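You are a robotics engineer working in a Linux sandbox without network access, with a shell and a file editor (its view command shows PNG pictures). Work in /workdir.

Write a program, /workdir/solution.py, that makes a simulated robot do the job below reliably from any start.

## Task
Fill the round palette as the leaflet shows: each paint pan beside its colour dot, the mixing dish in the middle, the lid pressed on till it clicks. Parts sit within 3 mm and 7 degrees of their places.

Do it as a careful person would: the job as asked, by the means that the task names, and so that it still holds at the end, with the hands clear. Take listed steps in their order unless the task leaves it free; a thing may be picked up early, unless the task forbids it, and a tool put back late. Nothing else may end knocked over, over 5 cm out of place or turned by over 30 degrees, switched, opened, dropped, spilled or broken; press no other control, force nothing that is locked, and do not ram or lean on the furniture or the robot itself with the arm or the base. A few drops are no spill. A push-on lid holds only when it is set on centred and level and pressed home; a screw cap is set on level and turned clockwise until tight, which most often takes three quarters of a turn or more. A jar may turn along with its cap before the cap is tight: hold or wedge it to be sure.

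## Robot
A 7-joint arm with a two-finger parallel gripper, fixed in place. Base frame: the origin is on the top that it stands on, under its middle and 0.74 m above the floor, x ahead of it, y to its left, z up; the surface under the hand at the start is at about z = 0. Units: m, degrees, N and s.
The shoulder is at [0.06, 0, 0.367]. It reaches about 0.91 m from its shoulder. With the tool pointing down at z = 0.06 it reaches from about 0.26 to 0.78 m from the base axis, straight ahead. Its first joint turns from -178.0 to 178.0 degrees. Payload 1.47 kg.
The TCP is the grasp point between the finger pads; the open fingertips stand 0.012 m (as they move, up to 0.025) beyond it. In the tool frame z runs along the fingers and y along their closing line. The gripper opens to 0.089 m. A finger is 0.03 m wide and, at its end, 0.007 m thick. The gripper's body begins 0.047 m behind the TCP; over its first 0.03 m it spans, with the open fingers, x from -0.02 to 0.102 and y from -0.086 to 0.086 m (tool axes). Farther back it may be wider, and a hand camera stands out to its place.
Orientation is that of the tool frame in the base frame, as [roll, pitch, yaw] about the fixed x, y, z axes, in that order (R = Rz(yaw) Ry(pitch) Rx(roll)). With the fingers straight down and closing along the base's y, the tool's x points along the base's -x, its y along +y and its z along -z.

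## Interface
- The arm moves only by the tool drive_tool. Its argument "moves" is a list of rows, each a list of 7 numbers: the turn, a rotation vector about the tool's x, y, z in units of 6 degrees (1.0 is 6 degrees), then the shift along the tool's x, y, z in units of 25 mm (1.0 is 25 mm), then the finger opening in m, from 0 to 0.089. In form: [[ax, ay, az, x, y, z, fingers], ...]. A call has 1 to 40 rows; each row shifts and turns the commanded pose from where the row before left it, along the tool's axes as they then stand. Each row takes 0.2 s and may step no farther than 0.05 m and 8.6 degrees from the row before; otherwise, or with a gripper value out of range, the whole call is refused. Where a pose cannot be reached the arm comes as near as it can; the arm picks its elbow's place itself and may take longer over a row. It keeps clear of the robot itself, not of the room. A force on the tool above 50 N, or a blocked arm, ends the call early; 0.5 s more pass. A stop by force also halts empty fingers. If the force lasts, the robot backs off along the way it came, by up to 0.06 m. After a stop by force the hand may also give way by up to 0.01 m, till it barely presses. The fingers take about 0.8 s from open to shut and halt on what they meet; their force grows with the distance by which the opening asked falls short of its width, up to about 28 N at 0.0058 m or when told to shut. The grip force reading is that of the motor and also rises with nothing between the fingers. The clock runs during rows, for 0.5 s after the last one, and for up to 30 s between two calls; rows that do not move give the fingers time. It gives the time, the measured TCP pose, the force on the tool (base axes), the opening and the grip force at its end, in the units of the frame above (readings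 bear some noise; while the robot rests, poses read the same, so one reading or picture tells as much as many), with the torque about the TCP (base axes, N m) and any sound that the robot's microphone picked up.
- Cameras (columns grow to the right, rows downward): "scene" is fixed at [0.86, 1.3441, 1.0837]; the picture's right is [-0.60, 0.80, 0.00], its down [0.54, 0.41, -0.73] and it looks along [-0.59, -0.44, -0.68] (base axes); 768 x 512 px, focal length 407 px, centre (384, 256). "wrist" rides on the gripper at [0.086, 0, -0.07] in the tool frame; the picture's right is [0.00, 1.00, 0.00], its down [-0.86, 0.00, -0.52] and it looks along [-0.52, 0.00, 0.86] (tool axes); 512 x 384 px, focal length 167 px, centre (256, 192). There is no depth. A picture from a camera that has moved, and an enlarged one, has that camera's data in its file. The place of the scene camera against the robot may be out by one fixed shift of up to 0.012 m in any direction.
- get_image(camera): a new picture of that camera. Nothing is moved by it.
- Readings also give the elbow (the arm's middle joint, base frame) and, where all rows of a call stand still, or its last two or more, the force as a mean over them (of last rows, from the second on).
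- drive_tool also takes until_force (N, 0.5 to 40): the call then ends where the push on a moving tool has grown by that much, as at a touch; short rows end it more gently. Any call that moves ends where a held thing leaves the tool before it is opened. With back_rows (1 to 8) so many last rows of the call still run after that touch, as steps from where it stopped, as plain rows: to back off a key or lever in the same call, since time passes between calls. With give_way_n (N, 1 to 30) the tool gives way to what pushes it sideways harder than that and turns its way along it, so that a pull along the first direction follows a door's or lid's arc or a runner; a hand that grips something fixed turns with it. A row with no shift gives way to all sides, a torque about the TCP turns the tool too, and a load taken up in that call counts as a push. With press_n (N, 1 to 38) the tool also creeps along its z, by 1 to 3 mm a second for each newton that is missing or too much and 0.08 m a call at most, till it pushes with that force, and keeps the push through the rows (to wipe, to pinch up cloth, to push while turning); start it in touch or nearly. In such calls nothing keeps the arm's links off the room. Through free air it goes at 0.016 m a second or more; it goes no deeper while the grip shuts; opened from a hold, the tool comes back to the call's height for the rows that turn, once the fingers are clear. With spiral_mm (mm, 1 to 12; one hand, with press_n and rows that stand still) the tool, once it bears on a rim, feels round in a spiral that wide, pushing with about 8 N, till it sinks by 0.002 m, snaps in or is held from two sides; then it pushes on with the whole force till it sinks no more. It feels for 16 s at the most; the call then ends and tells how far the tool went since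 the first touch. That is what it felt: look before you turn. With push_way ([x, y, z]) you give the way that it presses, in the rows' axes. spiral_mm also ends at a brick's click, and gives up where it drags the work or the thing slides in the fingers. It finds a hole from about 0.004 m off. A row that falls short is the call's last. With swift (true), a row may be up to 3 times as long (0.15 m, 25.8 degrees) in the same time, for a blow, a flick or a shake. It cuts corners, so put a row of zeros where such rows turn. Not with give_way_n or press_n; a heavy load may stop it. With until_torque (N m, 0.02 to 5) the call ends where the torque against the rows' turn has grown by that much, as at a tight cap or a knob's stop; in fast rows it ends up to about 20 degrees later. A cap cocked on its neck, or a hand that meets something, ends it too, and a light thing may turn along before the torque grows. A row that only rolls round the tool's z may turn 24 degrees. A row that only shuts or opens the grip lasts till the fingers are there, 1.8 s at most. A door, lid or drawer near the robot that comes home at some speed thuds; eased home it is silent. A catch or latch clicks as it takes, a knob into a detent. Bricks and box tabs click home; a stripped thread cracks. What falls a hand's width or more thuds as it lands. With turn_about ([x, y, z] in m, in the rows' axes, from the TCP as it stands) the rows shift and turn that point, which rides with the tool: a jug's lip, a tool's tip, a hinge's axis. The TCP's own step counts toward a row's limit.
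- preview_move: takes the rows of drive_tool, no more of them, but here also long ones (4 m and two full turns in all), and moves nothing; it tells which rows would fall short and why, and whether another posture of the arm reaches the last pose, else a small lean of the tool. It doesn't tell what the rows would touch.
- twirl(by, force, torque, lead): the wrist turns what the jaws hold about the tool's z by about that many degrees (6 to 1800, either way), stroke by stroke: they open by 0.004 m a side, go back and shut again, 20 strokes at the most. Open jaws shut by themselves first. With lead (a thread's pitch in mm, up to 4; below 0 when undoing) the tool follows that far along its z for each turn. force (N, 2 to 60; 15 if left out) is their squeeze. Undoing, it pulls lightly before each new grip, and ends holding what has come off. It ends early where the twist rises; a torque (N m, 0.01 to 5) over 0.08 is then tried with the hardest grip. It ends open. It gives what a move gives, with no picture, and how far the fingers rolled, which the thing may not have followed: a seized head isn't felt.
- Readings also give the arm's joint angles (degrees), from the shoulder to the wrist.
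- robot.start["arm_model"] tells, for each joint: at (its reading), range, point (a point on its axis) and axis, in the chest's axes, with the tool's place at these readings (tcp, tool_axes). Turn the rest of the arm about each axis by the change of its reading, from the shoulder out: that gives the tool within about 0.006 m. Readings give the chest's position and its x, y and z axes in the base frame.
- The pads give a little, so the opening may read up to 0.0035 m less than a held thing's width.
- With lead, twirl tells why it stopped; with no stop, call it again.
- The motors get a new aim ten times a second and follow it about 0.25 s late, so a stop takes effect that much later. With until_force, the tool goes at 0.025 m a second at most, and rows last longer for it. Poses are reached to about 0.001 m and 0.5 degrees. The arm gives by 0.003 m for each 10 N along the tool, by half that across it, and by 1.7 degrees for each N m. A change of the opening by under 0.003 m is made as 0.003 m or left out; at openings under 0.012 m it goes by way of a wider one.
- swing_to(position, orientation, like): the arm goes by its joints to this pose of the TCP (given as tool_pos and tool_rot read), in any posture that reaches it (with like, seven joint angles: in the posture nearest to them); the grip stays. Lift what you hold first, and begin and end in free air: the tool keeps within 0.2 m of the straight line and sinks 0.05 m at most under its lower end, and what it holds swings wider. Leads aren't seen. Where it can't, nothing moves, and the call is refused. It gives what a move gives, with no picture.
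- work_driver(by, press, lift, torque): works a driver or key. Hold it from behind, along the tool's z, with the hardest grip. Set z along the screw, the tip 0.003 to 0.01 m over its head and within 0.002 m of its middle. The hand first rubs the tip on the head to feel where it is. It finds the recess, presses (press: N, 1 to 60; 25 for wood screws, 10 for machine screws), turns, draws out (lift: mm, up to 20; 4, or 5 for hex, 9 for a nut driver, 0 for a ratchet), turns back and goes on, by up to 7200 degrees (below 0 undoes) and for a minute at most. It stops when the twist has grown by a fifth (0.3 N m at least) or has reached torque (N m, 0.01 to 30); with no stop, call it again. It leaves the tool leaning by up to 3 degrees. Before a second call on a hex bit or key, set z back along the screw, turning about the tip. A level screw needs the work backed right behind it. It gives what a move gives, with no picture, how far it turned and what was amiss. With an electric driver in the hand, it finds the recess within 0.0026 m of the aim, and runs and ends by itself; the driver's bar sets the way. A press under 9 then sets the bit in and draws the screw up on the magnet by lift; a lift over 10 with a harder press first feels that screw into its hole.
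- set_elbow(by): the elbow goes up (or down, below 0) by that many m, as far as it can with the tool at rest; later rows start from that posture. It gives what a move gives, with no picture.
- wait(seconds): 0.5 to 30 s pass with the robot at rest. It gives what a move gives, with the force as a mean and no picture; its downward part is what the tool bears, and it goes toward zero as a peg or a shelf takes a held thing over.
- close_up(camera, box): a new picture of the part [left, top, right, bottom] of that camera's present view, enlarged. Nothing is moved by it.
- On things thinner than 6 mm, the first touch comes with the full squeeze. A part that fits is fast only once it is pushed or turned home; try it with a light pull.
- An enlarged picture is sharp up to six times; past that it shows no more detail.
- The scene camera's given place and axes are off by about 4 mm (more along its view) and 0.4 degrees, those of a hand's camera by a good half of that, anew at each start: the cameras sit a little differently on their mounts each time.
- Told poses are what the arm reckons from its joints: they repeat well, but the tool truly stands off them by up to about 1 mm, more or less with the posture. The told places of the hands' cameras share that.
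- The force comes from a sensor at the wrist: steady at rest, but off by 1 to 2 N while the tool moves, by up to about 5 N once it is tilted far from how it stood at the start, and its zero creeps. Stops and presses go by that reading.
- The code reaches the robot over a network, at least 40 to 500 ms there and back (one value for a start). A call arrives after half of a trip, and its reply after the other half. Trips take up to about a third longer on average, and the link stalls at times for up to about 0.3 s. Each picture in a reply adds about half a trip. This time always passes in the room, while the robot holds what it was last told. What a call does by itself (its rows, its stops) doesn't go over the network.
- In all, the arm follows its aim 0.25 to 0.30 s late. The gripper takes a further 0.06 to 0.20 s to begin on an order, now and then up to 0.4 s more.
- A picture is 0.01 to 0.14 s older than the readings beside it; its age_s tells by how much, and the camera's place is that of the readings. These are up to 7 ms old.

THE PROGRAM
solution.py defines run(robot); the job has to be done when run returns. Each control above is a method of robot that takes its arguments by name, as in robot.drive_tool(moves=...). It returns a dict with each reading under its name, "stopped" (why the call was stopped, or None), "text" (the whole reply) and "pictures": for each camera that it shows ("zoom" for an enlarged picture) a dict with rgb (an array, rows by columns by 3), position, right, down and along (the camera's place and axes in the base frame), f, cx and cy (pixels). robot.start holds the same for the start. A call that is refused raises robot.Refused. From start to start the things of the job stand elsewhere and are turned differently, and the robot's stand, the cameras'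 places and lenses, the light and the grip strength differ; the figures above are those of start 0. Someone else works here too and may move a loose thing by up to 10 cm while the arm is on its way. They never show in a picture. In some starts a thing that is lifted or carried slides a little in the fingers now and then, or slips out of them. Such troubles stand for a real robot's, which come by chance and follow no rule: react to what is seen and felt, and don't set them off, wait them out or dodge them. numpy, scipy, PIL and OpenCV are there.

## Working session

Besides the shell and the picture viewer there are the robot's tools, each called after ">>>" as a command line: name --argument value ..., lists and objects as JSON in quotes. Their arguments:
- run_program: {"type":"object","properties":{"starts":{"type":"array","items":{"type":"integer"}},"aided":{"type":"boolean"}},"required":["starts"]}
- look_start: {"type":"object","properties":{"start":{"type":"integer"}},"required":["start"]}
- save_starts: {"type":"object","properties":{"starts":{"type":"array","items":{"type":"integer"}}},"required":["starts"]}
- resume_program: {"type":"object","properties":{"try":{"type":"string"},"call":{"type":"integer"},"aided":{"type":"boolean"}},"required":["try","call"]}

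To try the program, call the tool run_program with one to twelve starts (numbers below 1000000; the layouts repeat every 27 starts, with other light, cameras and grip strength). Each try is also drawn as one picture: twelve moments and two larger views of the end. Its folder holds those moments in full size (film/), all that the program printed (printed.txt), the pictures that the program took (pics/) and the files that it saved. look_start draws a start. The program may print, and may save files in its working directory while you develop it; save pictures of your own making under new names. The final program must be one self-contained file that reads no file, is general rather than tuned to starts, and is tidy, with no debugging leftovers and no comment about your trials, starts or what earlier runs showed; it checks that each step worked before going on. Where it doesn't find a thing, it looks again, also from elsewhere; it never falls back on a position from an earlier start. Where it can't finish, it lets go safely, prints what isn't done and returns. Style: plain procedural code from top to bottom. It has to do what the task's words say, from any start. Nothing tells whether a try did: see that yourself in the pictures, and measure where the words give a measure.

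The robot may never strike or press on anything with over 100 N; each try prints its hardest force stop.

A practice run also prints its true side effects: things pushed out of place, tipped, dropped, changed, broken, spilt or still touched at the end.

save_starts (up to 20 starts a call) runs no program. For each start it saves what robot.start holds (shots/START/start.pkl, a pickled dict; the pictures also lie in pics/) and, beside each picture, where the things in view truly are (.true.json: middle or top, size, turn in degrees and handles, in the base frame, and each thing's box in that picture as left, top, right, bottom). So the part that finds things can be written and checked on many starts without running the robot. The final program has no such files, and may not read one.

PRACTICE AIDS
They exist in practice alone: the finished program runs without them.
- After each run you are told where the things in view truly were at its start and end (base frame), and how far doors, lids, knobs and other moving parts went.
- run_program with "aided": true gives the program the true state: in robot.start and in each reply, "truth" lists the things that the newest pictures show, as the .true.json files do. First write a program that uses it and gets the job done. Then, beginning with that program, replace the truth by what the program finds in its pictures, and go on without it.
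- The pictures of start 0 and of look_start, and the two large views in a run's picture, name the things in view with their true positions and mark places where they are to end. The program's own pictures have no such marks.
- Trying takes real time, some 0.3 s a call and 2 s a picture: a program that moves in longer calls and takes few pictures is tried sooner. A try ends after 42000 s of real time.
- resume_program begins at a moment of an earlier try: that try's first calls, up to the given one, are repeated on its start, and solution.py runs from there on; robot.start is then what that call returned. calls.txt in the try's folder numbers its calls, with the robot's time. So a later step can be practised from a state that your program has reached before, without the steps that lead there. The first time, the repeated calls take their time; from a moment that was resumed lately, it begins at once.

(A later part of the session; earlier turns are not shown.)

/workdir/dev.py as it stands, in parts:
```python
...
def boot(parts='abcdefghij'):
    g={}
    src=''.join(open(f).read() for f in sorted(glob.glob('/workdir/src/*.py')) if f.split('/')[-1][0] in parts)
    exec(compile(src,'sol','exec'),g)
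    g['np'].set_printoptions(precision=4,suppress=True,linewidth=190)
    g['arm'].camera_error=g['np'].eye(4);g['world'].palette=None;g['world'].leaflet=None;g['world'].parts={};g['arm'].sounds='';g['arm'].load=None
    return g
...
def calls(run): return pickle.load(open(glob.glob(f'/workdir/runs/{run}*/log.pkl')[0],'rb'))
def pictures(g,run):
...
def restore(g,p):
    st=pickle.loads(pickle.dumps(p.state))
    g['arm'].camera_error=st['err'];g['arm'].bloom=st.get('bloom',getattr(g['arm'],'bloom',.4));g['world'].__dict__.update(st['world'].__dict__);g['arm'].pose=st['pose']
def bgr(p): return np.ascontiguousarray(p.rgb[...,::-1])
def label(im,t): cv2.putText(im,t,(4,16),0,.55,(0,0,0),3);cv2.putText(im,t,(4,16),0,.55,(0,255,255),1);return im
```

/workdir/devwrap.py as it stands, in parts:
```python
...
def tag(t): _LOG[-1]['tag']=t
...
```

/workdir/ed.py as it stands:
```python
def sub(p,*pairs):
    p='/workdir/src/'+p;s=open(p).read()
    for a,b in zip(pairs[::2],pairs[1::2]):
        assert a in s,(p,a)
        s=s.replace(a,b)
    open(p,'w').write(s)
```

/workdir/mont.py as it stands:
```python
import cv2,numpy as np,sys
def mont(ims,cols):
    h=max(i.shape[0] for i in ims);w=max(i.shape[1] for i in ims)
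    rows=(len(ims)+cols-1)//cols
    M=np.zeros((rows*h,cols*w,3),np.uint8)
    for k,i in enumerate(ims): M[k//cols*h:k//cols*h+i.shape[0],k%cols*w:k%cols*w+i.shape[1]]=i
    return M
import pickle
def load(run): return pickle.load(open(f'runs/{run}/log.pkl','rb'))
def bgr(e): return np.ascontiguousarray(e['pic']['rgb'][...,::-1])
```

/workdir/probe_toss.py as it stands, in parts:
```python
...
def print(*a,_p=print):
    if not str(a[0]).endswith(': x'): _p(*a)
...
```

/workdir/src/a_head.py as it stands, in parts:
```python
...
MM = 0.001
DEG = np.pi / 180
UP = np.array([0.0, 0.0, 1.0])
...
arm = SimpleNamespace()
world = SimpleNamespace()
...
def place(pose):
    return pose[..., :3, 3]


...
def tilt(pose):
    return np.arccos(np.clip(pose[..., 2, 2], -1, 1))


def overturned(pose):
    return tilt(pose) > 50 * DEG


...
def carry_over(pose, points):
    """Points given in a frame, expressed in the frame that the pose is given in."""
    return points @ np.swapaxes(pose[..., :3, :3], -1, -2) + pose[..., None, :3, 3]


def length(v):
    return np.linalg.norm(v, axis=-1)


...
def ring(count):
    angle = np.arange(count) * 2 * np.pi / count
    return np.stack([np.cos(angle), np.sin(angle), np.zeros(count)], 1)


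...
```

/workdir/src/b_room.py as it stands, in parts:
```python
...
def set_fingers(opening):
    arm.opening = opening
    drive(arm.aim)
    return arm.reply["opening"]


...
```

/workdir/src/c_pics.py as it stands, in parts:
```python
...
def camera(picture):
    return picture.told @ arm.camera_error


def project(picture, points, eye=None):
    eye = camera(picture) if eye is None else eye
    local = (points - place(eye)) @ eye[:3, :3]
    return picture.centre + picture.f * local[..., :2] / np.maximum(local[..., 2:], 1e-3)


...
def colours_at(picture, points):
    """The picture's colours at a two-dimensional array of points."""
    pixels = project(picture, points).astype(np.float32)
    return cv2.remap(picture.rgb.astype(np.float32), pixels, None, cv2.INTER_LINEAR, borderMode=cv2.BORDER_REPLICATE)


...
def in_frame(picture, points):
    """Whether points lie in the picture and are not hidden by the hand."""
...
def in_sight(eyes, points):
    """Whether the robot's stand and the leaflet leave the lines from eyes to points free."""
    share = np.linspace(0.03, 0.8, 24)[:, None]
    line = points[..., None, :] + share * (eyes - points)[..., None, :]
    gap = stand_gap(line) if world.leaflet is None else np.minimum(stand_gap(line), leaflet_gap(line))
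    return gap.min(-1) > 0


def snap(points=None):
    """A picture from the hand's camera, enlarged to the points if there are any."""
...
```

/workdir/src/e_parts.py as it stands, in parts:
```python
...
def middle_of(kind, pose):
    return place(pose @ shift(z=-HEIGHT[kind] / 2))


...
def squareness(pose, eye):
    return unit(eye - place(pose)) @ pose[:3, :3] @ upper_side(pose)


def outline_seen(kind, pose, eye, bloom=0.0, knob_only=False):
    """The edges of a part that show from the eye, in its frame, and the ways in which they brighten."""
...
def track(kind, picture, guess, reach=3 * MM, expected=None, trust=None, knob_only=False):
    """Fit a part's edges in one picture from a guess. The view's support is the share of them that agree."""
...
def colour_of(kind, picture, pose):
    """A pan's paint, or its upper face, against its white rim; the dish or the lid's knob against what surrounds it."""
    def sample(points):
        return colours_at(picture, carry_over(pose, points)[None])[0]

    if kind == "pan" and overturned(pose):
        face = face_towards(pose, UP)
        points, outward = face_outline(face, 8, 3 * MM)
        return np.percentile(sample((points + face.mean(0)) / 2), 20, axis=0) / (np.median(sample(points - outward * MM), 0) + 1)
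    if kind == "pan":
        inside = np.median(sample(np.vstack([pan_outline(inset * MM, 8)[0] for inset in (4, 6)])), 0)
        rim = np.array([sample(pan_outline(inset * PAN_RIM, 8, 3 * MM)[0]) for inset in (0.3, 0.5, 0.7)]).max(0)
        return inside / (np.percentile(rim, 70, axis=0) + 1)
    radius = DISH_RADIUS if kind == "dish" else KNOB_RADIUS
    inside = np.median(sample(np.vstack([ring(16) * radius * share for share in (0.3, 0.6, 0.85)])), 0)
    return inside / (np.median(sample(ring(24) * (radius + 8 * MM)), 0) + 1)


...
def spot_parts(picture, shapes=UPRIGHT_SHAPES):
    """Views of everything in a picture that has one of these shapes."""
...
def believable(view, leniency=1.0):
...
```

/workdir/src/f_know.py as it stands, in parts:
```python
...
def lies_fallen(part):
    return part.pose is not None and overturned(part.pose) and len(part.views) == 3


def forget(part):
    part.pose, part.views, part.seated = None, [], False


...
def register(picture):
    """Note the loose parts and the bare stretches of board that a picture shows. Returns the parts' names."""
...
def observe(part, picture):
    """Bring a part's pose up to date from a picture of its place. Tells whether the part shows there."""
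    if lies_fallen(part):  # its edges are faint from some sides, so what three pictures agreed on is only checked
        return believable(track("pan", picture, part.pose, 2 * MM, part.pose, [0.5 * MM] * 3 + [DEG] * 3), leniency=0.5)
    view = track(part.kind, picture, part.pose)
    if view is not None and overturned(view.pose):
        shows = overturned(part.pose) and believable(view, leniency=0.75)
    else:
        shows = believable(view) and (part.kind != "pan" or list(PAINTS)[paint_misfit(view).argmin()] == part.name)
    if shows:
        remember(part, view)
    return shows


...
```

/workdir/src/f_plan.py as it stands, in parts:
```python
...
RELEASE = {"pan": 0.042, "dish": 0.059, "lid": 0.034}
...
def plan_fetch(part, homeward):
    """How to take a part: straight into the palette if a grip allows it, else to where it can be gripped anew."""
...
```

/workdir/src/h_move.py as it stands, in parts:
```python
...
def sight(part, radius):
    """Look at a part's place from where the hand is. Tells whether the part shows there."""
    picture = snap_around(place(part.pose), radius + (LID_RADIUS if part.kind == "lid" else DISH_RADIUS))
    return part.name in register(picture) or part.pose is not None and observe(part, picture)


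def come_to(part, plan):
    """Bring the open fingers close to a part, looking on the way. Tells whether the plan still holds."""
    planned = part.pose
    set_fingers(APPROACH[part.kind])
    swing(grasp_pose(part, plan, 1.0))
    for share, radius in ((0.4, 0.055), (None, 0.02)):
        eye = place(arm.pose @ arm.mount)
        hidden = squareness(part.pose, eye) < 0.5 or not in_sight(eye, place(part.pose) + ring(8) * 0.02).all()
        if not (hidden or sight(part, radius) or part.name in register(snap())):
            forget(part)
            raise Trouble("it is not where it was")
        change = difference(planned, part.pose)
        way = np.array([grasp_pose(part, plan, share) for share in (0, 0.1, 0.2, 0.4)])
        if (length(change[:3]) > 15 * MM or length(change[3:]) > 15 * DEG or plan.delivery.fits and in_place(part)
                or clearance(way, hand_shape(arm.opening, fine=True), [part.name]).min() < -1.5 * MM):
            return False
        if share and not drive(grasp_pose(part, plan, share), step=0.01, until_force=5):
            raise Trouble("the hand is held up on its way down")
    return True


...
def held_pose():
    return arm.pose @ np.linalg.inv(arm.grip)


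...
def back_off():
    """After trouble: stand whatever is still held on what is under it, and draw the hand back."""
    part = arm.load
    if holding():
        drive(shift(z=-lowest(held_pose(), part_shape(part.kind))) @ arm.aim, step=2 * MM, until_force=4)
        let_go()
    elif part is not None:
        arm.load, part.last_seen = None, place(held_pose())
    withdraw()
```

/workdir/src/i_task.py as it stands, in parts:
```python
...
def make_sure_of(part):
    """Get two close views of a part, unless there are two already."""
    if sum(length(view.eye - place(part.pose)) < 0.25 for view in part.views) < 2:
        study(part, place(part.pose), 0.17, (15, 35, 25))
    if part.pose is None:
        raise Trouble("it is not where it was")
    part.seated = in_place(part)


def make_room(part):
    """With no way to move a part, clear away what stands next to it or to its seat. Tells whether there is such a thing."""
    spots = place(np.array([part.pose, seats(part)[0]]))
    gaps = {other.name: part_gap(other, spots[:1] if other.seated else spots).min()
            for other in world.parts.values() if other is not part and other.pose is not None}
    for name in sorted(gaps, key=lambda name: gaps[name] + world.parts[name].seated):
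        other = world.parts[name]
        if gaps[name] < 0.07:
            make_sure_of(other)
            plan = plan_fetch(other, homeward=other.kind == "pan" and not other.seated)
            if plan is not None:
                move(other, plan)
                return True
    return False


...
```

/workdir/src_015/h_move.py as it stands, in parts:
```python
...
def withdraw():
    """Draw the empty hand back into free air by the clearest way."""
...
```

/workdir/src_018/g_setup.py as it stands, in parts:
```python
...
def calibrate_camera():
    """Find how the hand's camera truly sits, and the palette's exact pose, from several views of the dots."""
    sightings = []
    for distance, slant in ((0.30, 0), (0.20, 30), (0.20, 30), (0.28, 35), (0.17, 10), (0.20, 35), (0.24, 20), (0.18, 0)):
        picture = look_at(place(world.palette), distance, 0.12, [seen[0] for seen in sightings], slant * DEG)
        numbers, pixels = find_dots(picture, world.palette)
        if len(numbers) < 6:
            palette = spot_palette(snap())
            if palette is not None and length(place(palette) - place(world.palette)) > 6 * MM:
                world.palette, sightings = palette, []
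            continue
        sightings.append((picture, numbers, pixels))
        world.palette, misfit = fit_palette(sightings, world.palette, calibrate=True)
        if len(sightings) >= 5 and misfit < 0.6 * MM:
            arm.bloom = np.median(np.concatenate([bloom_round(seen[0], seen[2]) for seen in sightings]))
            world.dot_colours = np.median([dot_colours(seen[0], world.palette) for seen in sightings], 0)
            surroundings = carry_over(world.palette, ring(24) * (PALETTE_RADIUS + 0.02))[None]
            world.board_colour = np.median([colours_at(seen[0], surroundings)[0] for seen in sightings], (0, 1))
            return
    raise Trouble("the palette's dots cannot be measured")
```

```bash
cd /workdir && python3 - <<'E'
from ed import sub
sub('g_setup.py','''    for distance, slant in ((0.30, 0), (0.20, 30), (0.20, 30), (0.28, 35), (0.17, 10), (0.20, 35), (0.24, 20), (0.18, 0)):
''','''    for distance, slant in 2 * ((0.30, 0), (0.20, 30), (0.20, 30), (0.28, 35), (0.17, 10), (0.20, 35), (0.24, 20), (0.18, 0)):
''','''        if len(sightings) >= 5 and misfit < 0.6 * MM:
''','''        if misfit > 1.3 * MM:  # more than the arm's own error: the palette has been moved
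            sightings = []
        elif len(sightings) >= 5:
''')
E
cat > t_l.py <<'E'
from dev import *
"t_l.py RUN a b : raw calls"
L=calls(sys.argv[1])
for i in range(int(sys.argv[2]),int(sys.argv[3])+1):
    e=L[i];r=e.get('r',{})
    print(i,e['name'],e['tag'],r.get('tool_pos',''),r.get('tool_rot',''),r.get('wrist_force',''),r.get('opening',''),(r.get('stopped') or '')[:90],r.get('heard',''))
E
python3 t_l.py 020_start104 94 101; python3 an.py 020_start104 93 141 | cut -c1-150; python3 t_l.py 020_start105 430 438;python3 show.py 020_start104 96 112
```

```text
94 drive_tool set_fingers<come_to [0.2763, -0.0781, 0.1137] [-179.8, -30.1, -160.1] [-0.3, -0.5, 0.3] 0.0468  
95 swing_to swing<come_to [0.2478, -0.0715, 0.1119] [171.3, -27.1, -173.7] [-0.2, -0.2, -0.1] 0.0468  
96 swing_to swing<come_to [0.2359, -0.0862, 0.1276] [168.7, -23.7, 170.7] [-0.1, 0.3, 0.0] 0.0468  
97 swing_to swing<come_to [0.2066, -0.1188, 0.1385] [172.0, -22.3, 151.9] [-0.1, 0.2, -0.1] 0.0468  
98 swing_to swing<come_to [0.1424, -0.1437, 0.1345] [179.9, -25.1, 130.0] [0.2, 0.0, -0.3] 0.0468  
99 drive_tool come_to<move [0.1424, -0.1438, 0.0876] [180.0, -25.1, 130.1] [0.0, -0.2, 0.2] 0.0468  
100 drive_tool withdraw<back_off [0.1423, -0.143, 0.1774] [179.9, -25.0, 130.1] [-0.3, 0.0, 0.0] 0.0468  
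101 swing_to swing<look_at [0.2509, -0.171, 0.1499] [179.9, -15.1, 159.8] [-0.5, -0.2, 0.6] 0.0468  
== 020_start104
  93  144.3 study orange 3 
  93  144.3 plan_fetch orange at [ 0.136 -0.129  0.028] pitch 25 tilt 0>0 cost 1.7 fits False along False skew False
  99  155.9 come_to TROUBLE the hand is held up on its way down
 105  163.0 study orange 2 
 105  163.0 plan_fetch orange at [ 0.136 -0.13   0.027] pitch 25 tilt 0>0 cost 1.7 fits False along True skew False
 109  176.0 come_to True 
 113  182.9 take opening 0.0356
 117  193.9 lower True off [ 0.7  1.   1.4 -0.1  0.1 -0.1] F [0.0, 0.0, 0.5] stop
 120  197.4 plan_fetch orange at [ 0.38  -0.22   0.026] pitch 25 tilt 0>0 cost 0.1 fits True along False skew False
 127  210.0 come_to True 
 131  216.5 take opening 0.036
 133  219.8 measure_grip True change [-0.2  0.7  0.3 -0.2  1.1  0.3] 
 137  226.2 lower True off [-0.7  0.2 -0.7  0.1 -0.1 -0.2] F [-1.2, 0.2, 6.4] 
 141  230.2 in_place orange True [-0.2 -0.3 -0.1  0.   0.  -0.3] 
 141  230.2 plan_fetch red at [0.532 0.139 0.028] pitch -0 tilt 0>0 cost 0.7 fits True along False skew False
430 close_up sight<come_to      
431 drive_tool come_to<move [0.2726, -0.2782, 0.1044] [179.9, -0.2, -129.5] [0.9, -0.3, -0.3] 0.04  
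432 close_up sight<come_to      
433 preview_move in_reach<take      
434 drive_tool take<move [0.2733, -0.2779, 0.0674] [-179.7, -0.3, -129.5] [0.9, -0.4, 0.2] 0.04  
435 drive_tool set_fingers<take [0.273, -0.2779, 0.0673] [-179.7, -0.3, -129.5] [0.9, -0.5, 0.2] 0.0232  
436 drive_tool carry<take [0.2728, -0.2775, 0.1086] [-179.6, -0.3, -129.5] [1.1, -0.4, -0.2] 0.0163  
437 drive_tool withdraw<back_off [0.2727, -0.2774, 0.1086] [-179.6, -0.3, -129.5] [1.2, -0.6, -0.2] 0.0151 stopped in row 1: the held thing left the tool; the commanded pose is now the measured one 
438 swing_to swing<look_at [0.2836, -0.2563, 0.1815] [-179.8, -0.2, -119.9] [0.9, -0.2, -0.1] 0.0151  
```

View /workdir/m1.png

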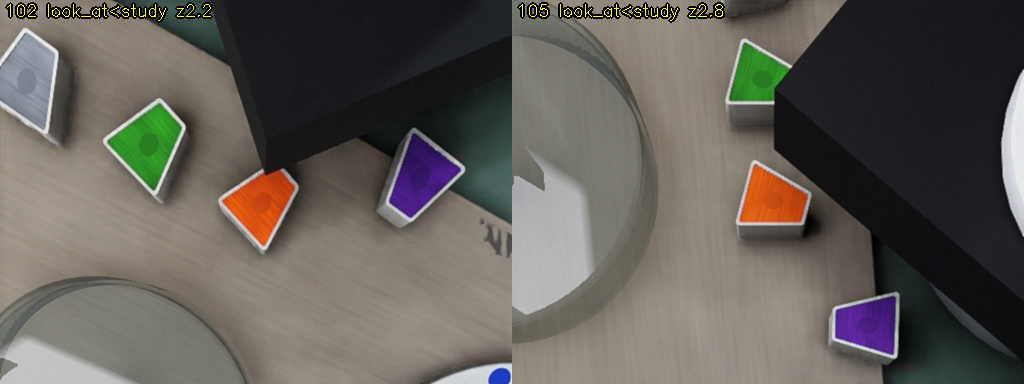

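```bash
cd /workdir && cat probe_drop.py | head -20; grep -h DROP runs/017_*/notes.txt | awk '{$1="";$2="";print}' | cut -c1-100
```

```text
import sys as _s
_rng=np.random.default_rng(int(abs(hash(str(np.random.default_rng().random())))%10**6));_dropped={}
_carry=carry
def carry(way,**options):
    p=arm.load
    if _s._getframe(1).f_code.co_name=='deliver' and len(way)>3 and _dropped.get(p.name,0)<(1 if p.kind=='pan' else 2) and _rng.random()<(.6 if p.kind=='pan' else .9):
        rows=rows_through(way,.03)[:40];k=max(1,int(len(rows)*_rng.uniform(.35,1.0) if p.kind!='lid' else len(rows)*_rng.uniform(.55,1.0)))
        rows=rows[:k+1]
        for r in rows[max(k-2,0):]: r[6]=arm.opening+.02
        _dropped[p.name]=_dropped.get(p.name,0)+1
        note(arm.robot.drive_tool(moves=rows));arm.aim=arm.pose;drive(arm.aim);snap()
        t=_TRUTH[{'dish':'mixing dish','lid':'clear palette lid'}.get(p.name,p.name+' paint pan')]
        _say('DROP',p.name,t['centre'],'tilt',t['tilt'],'from palette',round(length((np.array(t['centre'])-place(world.palette))[:2])*1000))
        raise Trouble('x')
    return _carry(way,**options)
def print(*a,_p=print):
    if not str(a[0]).endswith(': x'): _p(*a)
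  DROP yellow [0.526, -0.345, 0.022] tilt 90 from palette 202
  DROP orange [0.297, -0.354, 0.032] tilt 12 from palette 65
  DROP pink [0.583, -0.296, 0.018] tilt 180 from palette 253
  DROP blue [0.42, -0.316, 0.032] tilt 22 from palette 92
  DROP green [0.389, -0.321, 0.035] tilt 180 from palette 63
  DROP gold [0.426, -0.407, 0.018] tilt 0 from palette 145
  DROP brown [0.592, -0.264, 0.023] tilt 39 from palette 264
  DROP grey [0.269, -0.418, 0.018] tilt 0 from palette 134
  DROP orange [0.325, -0.258, 0.027] tilt 90 from palette 141
  DROP pink [0.316, -0.162, 0.039] tilt 34 from palette 44
  DROP purple [0.371, -0.082, 0.035] tilt 0 from palette 79
  DROP teal [0.465, 0.03, 0.018] tilt 0 from palette 221
  DROP green [0.342, -0.232, 0.018] tilt 180 from palette 120
  DROP brown [0.471, -0.06, 0.018] tilt 180 from palette 179
  DROP yellow [0.485, 0.168, 0.018] tilt 0 from palette 152
  DROP red [0.502, 0.039, 0.033] tilt 17 from palette 61
  DROP pink [0.509, 0.237, 0.018] tilt 0 from palette 225
  DROP blue [0.582, 0.043, 0.022] tilt 90 from palette 141
  DROP teal [0.395, 0.175, 0.018] tilt 0 from palette 161
  DROP green [0.541, 0.139, 0.018] tilt 0 from palette 153
  DROP brown [0.594, 0.211, 0.018] tilt 0 from palette 242
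  DROP grey [0.279, 0.015, 0.018] tilt 0 from palette 164
  DROP yellow [0.487, 0.037, 0.035] tilt 0 from palette 45
  DROP orange [0.33, -0.047, 0.018] tilt 0 from palette 134
  DROP red [0.541, -0.06, 0.018] tilt 180 from palette 126
  DROP pink [0.419, 0.068, 0.035] tilt 0 from palette 53
  DROP purple [0.348, 0.123, 0.018] tilt 0 from palette 140
  DROP blue [0.631, 0.108, 0.018] tilt 180 from palette 205
  DROP teal [0.444, 0.15, 0.018] tilt 0 from palette 128
  DROP green [0.289, 0.049, 0.022] tilt 90 from palette 158
```

```bash
cd /workdir && python3 - <<'E'
import glob
for fn in sorted(glob.glob('runs/*/notes.txt')):
    if fn[5:8] in('017','018','019'): continue
    L=open(fn).read().splitlines()
    for i,l in enumerate(L):
        if 'slipped' in l and 'TROUBLE' in l:
            prev=[x for x in L[:i] if 'plan_fetch' in x][-1].split()[3:8]
            nxt=[x for x in L[i:] if 'plan_fetch' in x]
            print(fn[5:18],l.split()[2],' '.join(prev[:1]),'->',' '.join(nxt[0].split()[3:13]) if nxt else None)
E
```

```text
015_start36/n take teal -> teal at [0.581 0.297 0.026] pitch 25 cost 0.5 fits
015_start36/n deliver teal -> teal at [0.443 0.077 0.042] pitch 25 cost 0.1 fits
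015_start47/n deliver green -> green at [ 0.103 -0.212 0.026] pitch 15 cost 1.6
015_start47/n deliver green -> green at [ 0.471 -0.321 0.026] pitch 25 cost 0.5
016_start70/n take lid -> lid at [ 0.075 -0.343 0.056] pitch 0 cost 0.0
020_start101/ deliver gold -> gold at [ 0.48 -0.37 0.027] pitch 25 tilt 0>0
020_start105/ deliver teal -> teal at [0.542 0.113 0.027] pitch 35 tilt 0>0 cost
020_start105/ take lid -> lid at [ 0.274 -0.279 0.055] pitch -0 tilt 0>0
```

```bash
cd /workdir && python3 - <<'E'
from ed import sub
sub('h_move.py','''        arm.load, part.last_seen = None, place(held_pose())
    withdraw()''','''        arm.load, part.last_seen = None, place(held_pose())
        set_fingers(RELEASE[part.kind])
    withdraw()''')
sub('i_task.py','plan_fetch(other, homeward=other.kind == "pan" and not other.seated)','plan_fetch(other, homeward=False)')
E
tail -7 probe_toss.py >> probe_drop.py; ./mk.sh probe_drop.py
```

```text
1946 solution.py
```

>>> run_program --starts '[28,30,34,41]' --aided true

```text
start 28: the program ran to its end; ended at 2159 s after 1007 calls; force stops 0; side effects: none; picture: runs/021_start28/film.png
truly, at the start (base frame, m): yellow paint pan middle [0.538, -0.189, 0.018], turned 54.0 degrees; orange paint pan middle [0.117, -0.201, 0.018], turned -7.0 degrees; red paint pan middle [0.62, -0.277, 0.018], turned -102.0 degrees; pink paint pan middle [0.649, -0.135, 0.018], turned -41.0 degrees; purple paint pan middle [0.283, -0.147, 0.018], turned -89.0 degrees; blue paint pan middle [0.485, -0.34, 0.018], turned -55.0 degrees; teal paint pan middle [0.513, 0.01, 0.009], turned -178.0 degrees; green paint pan middle [0.04, -0.188, 0.018], turned 160.0 degrees; gold paint pan middle [0.51, -0.268, 0.018], turned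 68.0 degrees; brown paint pan middle [0.699, -0.281, 0.018], turned -148.0 degrees; grey paint pan middle [-0.025, -0.188, 0.018], turned 172.0 degrees; black paint pan middle [0.575, -0.363, 0.018], turned -165.0 degrees; mixing dish middle [0.692, -0.363, 0.02], turned 157.0 degrees; clear palette lid middle [0.075, -0.343, 0.033], turned 180.0 degrees; leaflet middle [0.304, -0.584, 0.133], turned -179.0 degrees; round palette middle [0.33, -0.298, 0.018], turned -180.0 degrees
truly, at the end (base frame, m): yellow paint pan middle [0.33, -0.358, 0.029], turned 179.0 degrees; orange paint pan middle [0.301, -0.349, 0.029], turned 150.0 degrees; red paint pan middle [0.279, -0.328, 0.029], turned 120.0 degrees; pink paint pan middle [0.271, -0.298, 0.029], turned 90.0 degrees; purple paint pan middle [0.279, -0.269, 0.029], turned 60.0 degrees; blue paint pan middle [0.301, -0.248, 0.029], turned 30.0 degrees; teal paint pan middle [0.329, -0.239, 0.029], turned 0.0 degrees; green paint pan middle [0.359, -0.247, 0.029], turned -30.0 degrees; gold paint pan middle [0.382, -0.269, 0.029], turned -60.0 degrees; brown paint pan middle [0.389, -0.299, 0.029], turned -90.0 degrees; grey paint pan middle [0.381, -0.327, 0.029], turned -120.0 degrees; black paint pan middle [0.359, -0.349, 0.029], turned -150.0 degrees; mixing dish middle [0.33, -0.298, 0.031], turned 128.0 degrees; clear palette lid middle [0.33, -0.298, 0.044], turned -107.0 degrees; round palette middle [0.33, -0.298, 0.018], turned -180.0 degrees; palette board middle [0.33, -0.298, 0.005], turned -180.0 degrees
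blue: it is not where it was
blue: it is not where it was
blue: it is not where it was
blue: it is not where it was
blue: it is not where it was
blue: it is not where it was
blue: it is not where it was
blue: it is not where it was
blue: it is not where it was
blue: it is not where it was
lid: it is not where it was
Done: the palette is filled and its lid has clicked.
calls 1008 pics 318 robot time 2159.3 real 1539

start 30: the program ran to its end; ended at 2071 s after 1302 calls; force stops 0; side effects: none; picture: runs/021_start30/film.png
truly, at the start (base frame, m): yellow paint pan middle [0.366, 0.054, 0.018], turned -178.0 degrees; red paint pan middle [0.445, 0.077, 0.018], turned 18.0 degrees; pink paint pan middle [0.531, 0.228, 0.014], turned -31.0 degrees; purple paint pan middle [0.124, -0.161, 0.018], turned 150.0 degrees; blue paint pan middle [0.544, -0.072, 0.018], turned -56.0 degrees; teal paint pan middle [0.391, 0.168, 0.018], turned -150.0 degrees; green paint pan middle [0.02, -0.246, 0.018], turned -155.0 degrees; gold paint pan middle [0.408, -0.014, 0.018], turned -180.0 degrees; brown paint pan middle [0.581, 0.13, 0.018], turned 109.0 degrees; grey paint pan middle [-0.026, -0.292, 0.018], turned -143.0 degrees; black paint pan middle [0.522, 0.008, 0.018], turned -120.0 degrees; mixing dish middle [0.639, -0.028, 0.018], turned -91.0 degrees; clear palette lid middle [0.154, -0.331, 0.033], turned -135.0 degrees; leaflet middle [0.497, -0.313, 0.133], turned -135.0 degrees; round palette middle [0.303, -0.119, 0.018], turned -135.0 degrees; palette board middle [0.303, -0.119, 0.005], turned -135.0 degrees
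truly, at the end (base frame, m): yellow paint pan middle [0.345, -0.16, 0.029], turned -135.0 degrees; orange paint pan middle [0.318, -0.176, 0.029], turned -163.0 degrees; red paint pan middle [0.287, -0.176, 0.029], turned 165.0 degrees; pink paint pan middle [0.261, -0.16, 0.029], turned 135.0 degrees; purple paint pan middle [0.246, -0.134, 0.029], turned 105.0 degrees; blue paint pan middle [0.246, -0.103, 0.029], turned 75.0 degrees; teal paint pan middle [0.262, -0.077, 0.029], turned 45.0 degrees; green paint pan middle [0.287, -0.062, 0.029], turned 14.0 degrees; gold paint pan middle [0.318, -0.062, 0.029], turned -15.0 degrees; brown paint pan middle [0.344, -0.077, 0.029], turned -45.0 degrees; grey paint pan middle [0.359, -0.104, 0.029], turned -75.0 degrees; black paint pan middle [0.36, -0.134, 0.029], turned -105.0 degrees; mixing dish middle [0.302, -0.119, 0.031], turned -180.0 degrees; clear palette lid middle [0.303, -0.119, 0.045], turned -27.0 degrees; round palette middle [0.303, -0.119, 0.018], turned -135.0 degrees; palette board middle [0.303, -0.119, 0.005], turned -135.0 degrees
truly, parts that move: window handle turns from 0 (shut) to 90 (open) degrees: 0 at the start, 0 to 0 on the way, 0 at the end
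red: it has slipped out of the fingers
dish: it is not where it was
dish: it is not where it was
dish: it is not where it was
dish: it is not where it was
dish: it is nowhere to be seen
dish: it is not where it was
dish: it is not where it was
dish: it has slipped out of the fingers
lid: the fingers meet something
Done: the palette is filled and its lid has clicked.
calls 1303 pics 383 robot time 2071.3 real 1458

start 34: the program ran to its end; ended at 2933 s after 1605 calls; force stops 0; side effects: none; picture: runs/021_start34/film.png
truly, at the start (base frame, m): yellow paint pan middle [0.487, 0.213, 0.018], turned -123.0 degrees; orange paint pan middle [0.207, -0.059, 0.018], turned -155.0 degrees; red paint pan middle [0.626, 0.201, 0.018], turned 36.0 degrees; pink paint pan middle [0.577, 0.39, 0.018], turned -149.0 degrees; purple paint pan middle [0.255, 0.076, 0.015], turned -175.0 degrees; blue paint pan middle [0.672, 0.074, 0.018], turned 44.0 degrees; teal paint pan middle [0.518, 0.337, 0.016], turned 128.0 degrees; green paint pan middle [0.161, -0.105, 0.018], turned -155.0 degrees; gold paint pan middle [0.54, 0.181, 0.018], turned 40.0 degrees; brown paint pan middle [0.691, 0.327, 0.018], turned 166.0 degrees; grey paint pan middle [0.115, -0.151, 0.018], turned -143.0 degrees; black paint pan middle [0.663, 0.15, 0.018], turned -120.0 degrees; mixing dish middle [0.713, 0.23, 0.02], turned 117.0 degrees; clear palette lid middle [0.296, -0.19, 0.033], turned -135.0 degrees; round palette middle [0.444, 0.023, 0.018], turned -135.0 degrees; palette board middle [0.444, 0.023, 0.005], turned -135.0 degrees
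truly, at the end (base frame, m): yellow paint pan middle [0.486, -0.02, 0.029], turned -135.0 degrees; orange paint pan middle [0.459, -0.035, 0.029], turned -165.0 degrees; red paint pan middle [0.429, -0.034, 0.029], turned 165.0 degrees; pink paint pan middle [0.403, -0.019, 0.029], turned 135.0 degrees; purple paint pan middle [0.387, 0.008, 0.029], turned 105.0 degrees; blue paint pan middle [0.387, 0.038, 0.029], turned 75.0 degrees; teal paint pan middle [0.403, 0.064, 0.029], turned 45.0 degrees; green paint pan middle [0.43, 0.079, 0.029], turned 15.0 degrees; gold paint pan middle [0.459, 0.08, 0.029], turned -15.0 degrees; brown paint pan middle [0.486, 0.064, 0.029], turned -45.0 degrees; grey paint pan middle [0.501, 0.037, 0.029], turned -75.0 degrees; black paint pan middle [0.502, 0.007, 0.029], turned -105.0 degrees; mixing dish middle [0.444, 0.023, 0.031], turned 79.0 degrees; clear palette lid middle [0.444, 0.023, 0.044], turned -48.0 degrees; round palette middle [0.444, 0.023, 0.018], turned -135.0 degrees; palette board middle [0.444, 0.023, 0.005], turned -135.0 degrees
truly, parts that move: window handle turns from 0 (shut) to 90 (open) degrees: 0 at the start, 0 to 0 on the way, 0 at the end
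yellow: it has slipped out of the fingers
purple: it is not where it was
gold: it is not where it was
gold: it is not where it was
gold: it is not where it was
grey: it has slipped out of the fingers
lid: it is not where it was
lid: it is not where it was
lid: it is nowhere to be seen
lid: it is not where it was
lid: it is nowhere to be seen
Done: the palette is filled and its lid has clicked.
calls 1606 pics 473 robot time 2932.7 real 1867

start 41: the program ran to its end; ended at 2701 s after 1660 calls; force stops 0; side effects: none; picture: runs/021_start41/film.png
truly, at the start (base frame, m): yellow paint pan middle [0.512, 0.212, 0.018], turned -150.0 degrees; orange paint pan middle [0.207, -0.059, 0.018], turned -155.0 degrees; red paint pan middle [0.603, 0.21, 0.018], turned -130.0 degrees; pink paint pan middle [0.62, 0.428, 0.013], turned 180.0 degrees; purple paint pan middle [0.246, 0.035, 0.018], turned -120.0 degrees; blue paint pan middle [0.607, 0.126, 0.018], turned -99.0 degrees; teal paint pan middle [0.548, 0.305, 0.018], turned -96.0 degrees; green paint pan middle [0.161, -0.105, 0.018], turned -155.0 degrees; gold paint pan middle [0.547, 0.153, 0.018], turned -130.0 degrees; brown paint pan middle [0.692, 0.294, 0.018], turned -143.0 degrees; grey paint pan middle [0.115, -0.151, 0.018], turned -143.0 degrees; black paint pan middle [0.7, 0.127, 0.018], turned -55.0 degrees; mixing dish middle [0.74, 0.217, 0.02], turned -35.0 degrees; clear palette lid middle [0.296, -0.19, 0.033], turned -135.0 degrees; round palette middle [0.444, 0.023, 0.018], turned -135.0 degrees; leaflet middle [0.66, -0.16, 0.133], turned -136.0 degrees
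truly, at the end (base frame, m): yellow paint pan middle [0.486, -0.018, 0.029], turned -135.0 degrees; orange paint pan middle [0.46, -0.035, 0.029], turned -165.0 degrees; red paint pan middle [0.429, -0.035, 0.029], turned 165.0 degrees; pink paint pan middle [0.402, -0.019, 0.029], turned 135.0 degrees; purple paint pan middle [0.388, 0.007, 0.029], turned 105.0 degrees; blue paint pan middle [0.387, 0.039, 0.029], turned 75.0 degrees; teal paint pan middle [0.402, 0.065, 0.029], turned 45.0 degrees; green paint pan middle [0.43, 0.079, 0.029], turned 15.0 degrees; gold paint pan middle [0.46, 0.08, 0.029], turned -15.0 degrees; brown paint pan middle [0.486, 0.065, 0.029], turned -45.0 degrees; grey paint pan middle [0.501, 0.039, 0.029], turned -75.0 degrees; black paint pan middle [0.501, 0.007, 0.029], turned -105.0 degrees; mixing dish middle [0.445, 0.023, 0.031], turned -29.0 degrees; clear palette lid middle [0.435, -0.015, 0.052], turned -77.0 degrees; ink pot rack middle [-0.214, -0.317, 0.01], turned -135.0 degrees
truly, parts that move: window handle turns from 0 (shut) to 90 (open) degrees: 0 at the start, 0 to 0 on the way, 0 at the end
teal: it is not where it was
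green: the arm refuses the swing: it found no way there; nothing moved
lid: it is nowhere to be seen
lid: it is nowhere to be seen
lid: it is not where it was
lid: it is not where it was
lid: it is not where it was
Traceback (most recent call last):
  File "solution.py", line 1942, in run
    try: _run(_Proxy(robot))
         ~~~~^^^^^^^^^^^^^^^
  File "solution.py", line 1834, in run
    closed = fill(PAINTS) and fill([*PAINTS, "dish"]) and close_lid()
                                                          ~~~~~~~~~^^
  File "solution.py", line 1814, in close_lid
    bring_home(lid)
    ~~~~~~~~~~^^^^^
  File "solution.py", line 1733, in bring_home
    if part.pose is None and not find(part):
                                 ~~~~^^^^^^
  File "solution.py", line 1701, in find
    return search([part], spot)
  File "solution.py", line 1920, in _w
    try: r=f(*a,**k)
           ~^^^^^^^^
  File "solution.py", line 1869, in search
    if _n[0]>2: raise RuntimeError('stop')
                ^^^^^^^^^^^^^^^^^^^^^^^^^^
RuntimeError: stop

calls 1661 pics 471 robot time 2700.4 real 1776
```

```bash
cd /workdir; for r in 28 30 34 41; do echo == $r; grep -E "DROP|TROUBLE|find_fallen|search False|NONE" runs/021_start$r/notes.txt | grep -v "TROUBLE x" | awk '{$2="";print}' | sed 's/from palette/fp/; s/it is not where it was/NW/' | cut -c1-90 | grep -v "DROP.*tilt 0 " | uniq -f1 | head -34; done
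```

```text
== 28
53  DROP yellow [0.528, -0.34, 0.022] tilt 90 fp 202
75  find_fallen yellow 3 calls 10 err [-0.8 0.5 0.9] tilt 88.4/90 yaw 6.9
271  DROP blue [0.348, -0.323, 0.035] tilt 180 fp 31
297  find_fallen blue 3 calls 16 err [ 0.1 -0. -0.8] tilt 178.0/180 yaw -0.5
304  come_to TROUBLE NW
321  find_fallen blue 3 calls 8 err [ 0.2 -0.1 -0.6] tilt 179.4/180 yaw -0.4
328  come_to TROUBLE NW
345  find_fallen blue 3 calls 8 err [ 0.1 0. -0.6] tilt 179.4/180 yaw -0.5
353  come_to TROUBLE NW
370  find_fallen blue 3 calls 8 err [ 0.1 -0. -0.6] tilt 179.4/180 yaw -0.2
378  come_to TROUBLE NW
393  find_fallen blue 3 calls 6 err [-0. 0.1 -0.8] tilt 179.6/180 yaw -0.3
400  come_to TROUBLE NW
417  find_fallen blue 3 calls 8 err [ 0.3 0.1 -0.5] tilt 179.4/180 yaw -0.3
425  come_to TROUBLE NW
440  find_fallen blue 3 calls 6 err [-0. 0.3 -0.7] tilt 179.2/180 yaw -0.4
447  come_to TROUBLE NW
464  find_fallen blue 3 calls 8 err [ 0.3 0.1 -0.8] tilt 179.6/180 yaw -0.4
491  find_fallen blue 3 calls 2 err [ 0.1 0.1 -1.4] tilt 177.6/180 yaw 0.3
498  come_to TROUBLE NW
509  find_fallen blue 3 calls 2 err [-0.1 0.1 -0.2] tilt 175.3/180 yaw 0.3
516  come_to TROUBLE NW
527  find_fallen blue 3 calls 2 err [ 0. -0.1 -0.8] tilt 179.8/180 yaw 0.1
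535  come_to TROUBLE NW
800  find_fallen blue 3 calls 2 err [-0. -0. -1.] tilt 179.6/180 yaw 0.0
834  find_fallen blue 3 calls 7 err [ 0.4 -0.5 0.2] tilt 90.3/90 yaw -0.6
923  DROP lid [0.259, -0.312, 0.051] tilt 12 fp 72
945  come_to TROUBLE NW
971  DROP lid [0.324, -0.299, 0.048] tilt 3 fp 6
== 30
79  DROP orange [0.18, -0.225, 0.024] tilt 48 fp 163
165  deliver TROUBLE it has slipped out of the fingers
392  DROP green [0.157, -0.28, 0.051] tilt 90 fp 217
423  find_fallen green 3 calls 21 err [-0.8 -0.7 -0.1] tilt 86.7/90 yaw 12.0
633  DROP dish [0.39, -0.104, 0.041] tilt 43 fp 88
676  come_to TROUBLE NW
970  search False calls 240
992  come_to TROUBLE NW
1073  take TROUBLE it has slipped out of the fingers
1097  DROP lid [0.222, -0.234, 0.048] tilt 10 fp 140
1113  take TROUBLE the fingers meet something
1132  DROP lid [0.281, -0.148, 0.053] tilt 13 fp 36
== 34
66  deliver TROUBLE it has slipped out of the fingers
232  DROP purple [0.307, -0.001, 0.027] tilt 90 fp 138
260  find_fallen purple 3 calls 17 err [-0.3 -1.6 1.6] tilt 88.2/90 yaw -0.5
269  come_to TROUBLE NW
294  find_fallen purple 3 calls 15 err [-0.6 -0.7 0.9] tilt 90.7/90 yaw -0.5
330  find_fallen purple 3 calls 12 err [-0.2 -2.2 1.5] tilt 86.9/90 yaw -0.6
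478  DROP gold [0.495, 0.162, 0.018] tilt 180 fp 150
495  find_fallen gold 3 calls 5 err [-0.5 -0.9 -0. ] tilt 179.6/180 yaw -0.3
541  find_fallen gold 3 calls 15 err [-0.3 -2.5 0.5] tilt 90.2/90 yaw -0.3
548  come_to TROUBLE NW
564  find_fallen gold 3 calls 7 err [ 0.7 -1.8 1.4] tilt 87.8/90 yaw 8.6
572  come_to TROUBLE NW
588  find_fallen gold 3 calls 7 err [ 0.6 -2. 1.6] tilt 87.6/90 yaw 8.9
595  come_to TROUBLE NW
611  find_fallen gold 3 calls 7 err [ 0.6 -1.9 1.5] tilt 87.5/90 yaw 8.7
691  take TROUBLE it has slipped out of the fingers
784  DROP lid [0.371, -0.079, 0.049] tilt 10 fp 124
806  DROP lid [0.411, -0.024, 0.052] tilt 13 fp 56
817  come_to TROUBLE NW
1057  search False calls 221
1272  come_to TROUBLE NW
1509  search False calls 229
== 41
328  come_to TROUBLE NW
384  come_to TROUBLE the arm refuses the swing: it found no way there; nothing moved
609  DROP lid [0.43, -0.096, 0.049] tilt 11 fp 119
629  DROP lid [0.435, -0.015, 0.052] tilt 13 fp 39
854  search False calls 216
1070  search False calls 206
1244  come_to TROUBLE NW
```

```bash
cd /workdir && cat > t_nw.py <<'E'
from dev import *
g=boot();globals().update(g)
"t_nw.py run:call:part ... : the sight picture before a come_to failure, with the model drawn"
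ims=[];cache={}
for a in sys.argv[1:]:
    run,i,name=a.split(':');i=int(i)
    if run not in cache: cache={run:pictures(g,run)}
    p=[p for p in cache[run] if p.i<=i and p.tag.startswith('sight')][-1];restore(g,p)
    part=world.parts[name];im=bgr(p)
    v=track(part.kind,p,part.pose,2*MM,part.pose,[.5*MM]*3+[DEG]*3) if overturned(part.pose) else track(part.kind,p,part.pose)
    pts=carry_over(part.pose,outline_seen(part.kind,part.pose,place(camera(p)))[0])
    for x in project(p,pts): cv2.circle(im,tuple(int(round(a)) for a in x),1,(0,0,255),-1)
    s=f"{p.i} sq{squareness(part.pose,place(camera(p))):.2f} t{tilt(part.pose)/DEG:.0f} "+('None' if v is None else f"sup{v.support:.2f} col{v.colour.min():.2f}")
    ims.append(label(im,s))
cv2.imwrite('m1.png',mont(ims,3))
E
python3 t_nw.py 021_start28:304:blue 021_start28:353:blue 021_start28:945:lid 021_start34:269:purple 021_start34:548:gold 021_start34:817:lid 021_start30:676:dish 021_start30:992:dish 021_start41:1244:lid
```

```text
(no output)
```

View /workdir/m1.png

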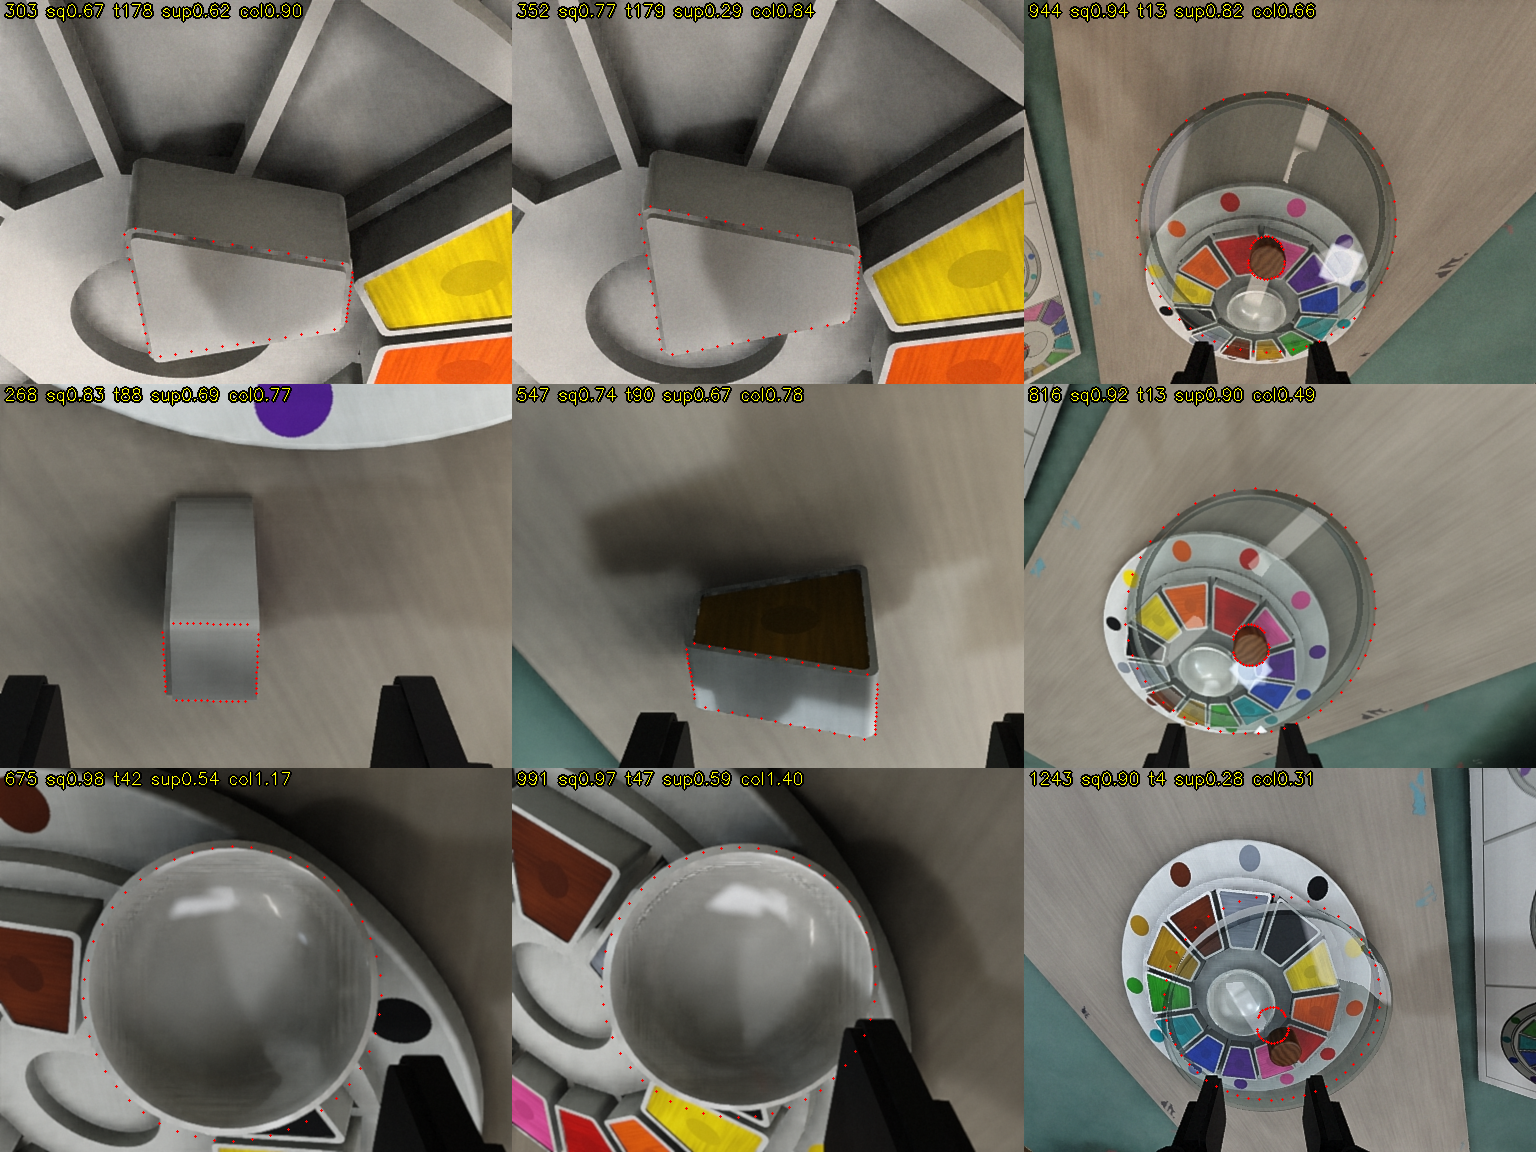

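```bash
cd /workdir && python3 - <<'E'
from ed import sub
sub('f_know.py','''    if lies_fallen(part):  # its edges are faint from some sides, so what three pictures agreed on is only checked
        return believable(track("pan", picture, part.pose, 2 * MM, part.pose, [0.5 * MM] * 3 + [DEG] * 3), leniency=0.5)
''','''    if lies_fallen(part):  # its edges are faint from some sides, so what three pictures have agreed on stands
        return True
''','''def forget(part):
''','''def well_seen(part):
    return part.pose is not None and sum(length(view.eye - place(part.pose)) < 0.25 for view in part.views) >= 2


def forget(part):
''')
sub('h_move.py','''        if not (hidden or sight(part, radius) or part.name in register(snap())):
''','''        if not (hidden or sight(part, radius) or part.name in register(snap()) or well_seen(part)):
''')
sub('i_task.py','''    if sum(length(view.eye - place(part.pose)) < 0.25 for view in part.views) < 2:
''','''    if not well_seen(part) and not lies_fallen(part):
''')
sub('e_parts.py','''    return inside / (np.median(sample(ring(24) * (radius + 8 * MM)), 0) + 1)
''','''    return inside / (world.board_colour if kind == "lid" else np.median(sample(ring(24) * (radius + 8 * MM)), 0) + 1)
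''','''against its white rim; the dish or the lid's knob against what surrounds it."""''','''against its rim; the dish against what is round it; the knob against the board."""''')
E
cat > t_lid.py <<'E'
from dev import *
g=boot();globals().update(g)
"t_lid.py kind run:a:b ... : detection of lid/dish in these pictures against truth"
kind=sys.argv[1];tn={'dish':'mixing dish','lid':'clear palette lid'}[kind]
for a in sys.argv[2:]:
    run,lo,hi=a.split(':');out=[];P=[p for p in pictures(g,run) if int(lo)<=p.i<=int(hi)]
    for p in P:
        restore(g,p);t=p.T[tn];c=np.array(t['centre'])
        if not in_frame(p,c+ring(8)*(.05 if kind=='lid' else .03)).all() or length(c-place(p.told))>.36: continue
        V=[v for v in spot_parts(p) if v.kind==kind]
        out.append(f"{p.i}:"+('-' if not V else '|'.join(f"{length(middle_of(kind,v.pose)-c)*1000:.0f}mm/{tilt(v.pose)/DEG:.0f}/s{v.support:.2f}" for v in V)))
        if len(out)>=14: break
    print(run,'true tilt',t['tilt'],' '.join(out),flush=True)
E
python3 t_lid.py lid 021_start34:807:1057 021_start41:630:860 021_start28:924:945 021_start30:1098:1113 021_start30:1133:1160 021_start34:785:800 021_start41:610:625; python3 t_lid.py dish 021_start30:634:1000
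```

```text
021_start34 true tilt 13 809:2mm/12/s0.66 816:- 817:2mm/16/s0.68 819:2mm/12/s0.66 821:- 825:- 826:- 828:- 831:- 834:- 836:- 839:- 958:-
021_start41 true tilt 13 632:- 634:1mm/12/s0.66 641:- 748:- 857:- 860:-
021_start28 true tilt 12 927:- 931:1mm/8/s0.70 933:- 936:1mm/12/s0.70 938:2mm/13/s0.63 941:- 944:- 945:-
021_start30 true tilt 10 1103:3mm/10/s0.70 1105:1mm/9/s0.70 1109:12mm/8/s0.61
021_start30 true tilt 13 1136:- 1138:- 1146:-
021_start34 true tilt 10 787:- 790:2mm/7/s0.70 797:12mm/0/s0.62
021_start41 true tilt 11 612:1mm/12/s0.68 620:1mm/11/s0.70
021_start30 true tilt 43 637:- 640:- 642:4mm/38/s0.73 644:102mm/6/s0.71 647:- 654:- 656:- 663:- 666:7mm/38/s0.73 668:2mm/42/s0.94 670:- 673:- 675:- 676:-
```

```bash
cd /workdir && cat > t_kn.py <<'E'
from dev import *
g=boot();globals().update(g)
"collect pictures with the lid in view, with truth, into lid.pkl"
out=[]
for a in '021_start34:785:1060 021_start41:610:870 021_start28:924:990 021_start30:1098:1300 019_start28:0:9999 019_start41:0:9999 016_start56:0:9999 016_start63:0:9999 016_start66:0:9999 016_start70:0:9999 016_start74:0:9999 016_start77:0:9999'.split():
    run,lo,hi=a.split(':');n=0
    for p in pictures(g,run):
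        if not int(lo)<=p.i<=int(hi) or p.state['load'] or not hasattr(p.state['world'],'board_colour'): continue
        restore(g,p);t=p.T.get('clear palette lid')
        if t is None: continue
        c=np.array(t['centre']);p.run=run;p.fp=length((c-place(world.palette))[:2])
        if not in_frame(p,c+UP*.015+ring(8)*.03).all() or length(c-place(p.told))>.40 or not in_sight(place(p.told),c): continue
        if p.fp>.19:
            n+=1
            if n>4: continue
        out.append(p)
pickle.dump(out,open('lid.pkl','wb'));print(len(out),sum(.01<p.fp<.19 for p in out),sum(p.fp<.01 for p in out));print(out[0].T['clear palette lid'])
E
python3 t_kn.py; cat > t_kn2.py <<'E'
from dev import *
g=boot();globals().update(g)
P=pickle.load(open('lid.pkl','rb'));ims=[];seen=set()
for p in P:
    restore(g,p);c=np.array(p.T['clear palette lid']['centre']);top=c+UP*.024
    if p.T['clear palette lid']['tilt']<2 and p.run not in seen:
        seen.add(p.run);k=np.median(colours_at(p,(top+ring(12)*.006)[None])[0],0);print(p.run,k.round(),(k/world.board_colour).round(2),world.board_colour.round())
Q=[p for p in P if .01<p.fp<.08][::3][:12]
for p in Q:
    c=np.array(p.T['clear palette lid']['centre']);u,v=project(p,c+UP*.015);r=.045*p.f/length(c-place(p.told))
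    ims.append(label(cv2.warpAffine(bgr(p),np.array([[150/r,0,150-u*150/r],[0,150/r,150-v*150/r]]),(300,300)),f'{p.run[-2:]} {p.i}'))
cv2.imwrite('m1.png',mont(ims,4))
E
python3 t_kn2.py
```

```text
132 73 32
{'name': 'clear palette lid', 'centre': [0.371, -0.079, 0.049], 'size': [0.178, 0.178, 0.048], 'yaw': -112.0, 'tilt': 10, 'foot_top_z': [0.006, 0.092]}
021_start30 [87. 56. 37.] [0.69 0.47 0.35] [126. 118. 105.]
019_start28 [128.  91.  69.] [0.85 0.67 0.59] [151. 136. 117.]
019_start41 [121.  91.  74.] [0.93 0.72 0.62] [130. 126. 120.]
016_start56 [121.  88.  63.] [0.85 0.67 0.55] [142. 132. 115.]
016_start63 [117.  76.  51.] [0.82 0.58 0.42] [142. 133. 119.]
016_start66 [107.  75.  57.] [0.79 0.62 0.54] [135. 120. 105.]
016_start70 [127.  97.  79.] [0.9  0.73 0.65] [142. 133. 121.]
016_start74 [125.  96.  78.] [0.83 0.65 0.57] [150. 147. 137.]
016_start77 [150. 108.  85.] [0.89 0.71 0.63] [169. 153. 136.]
```

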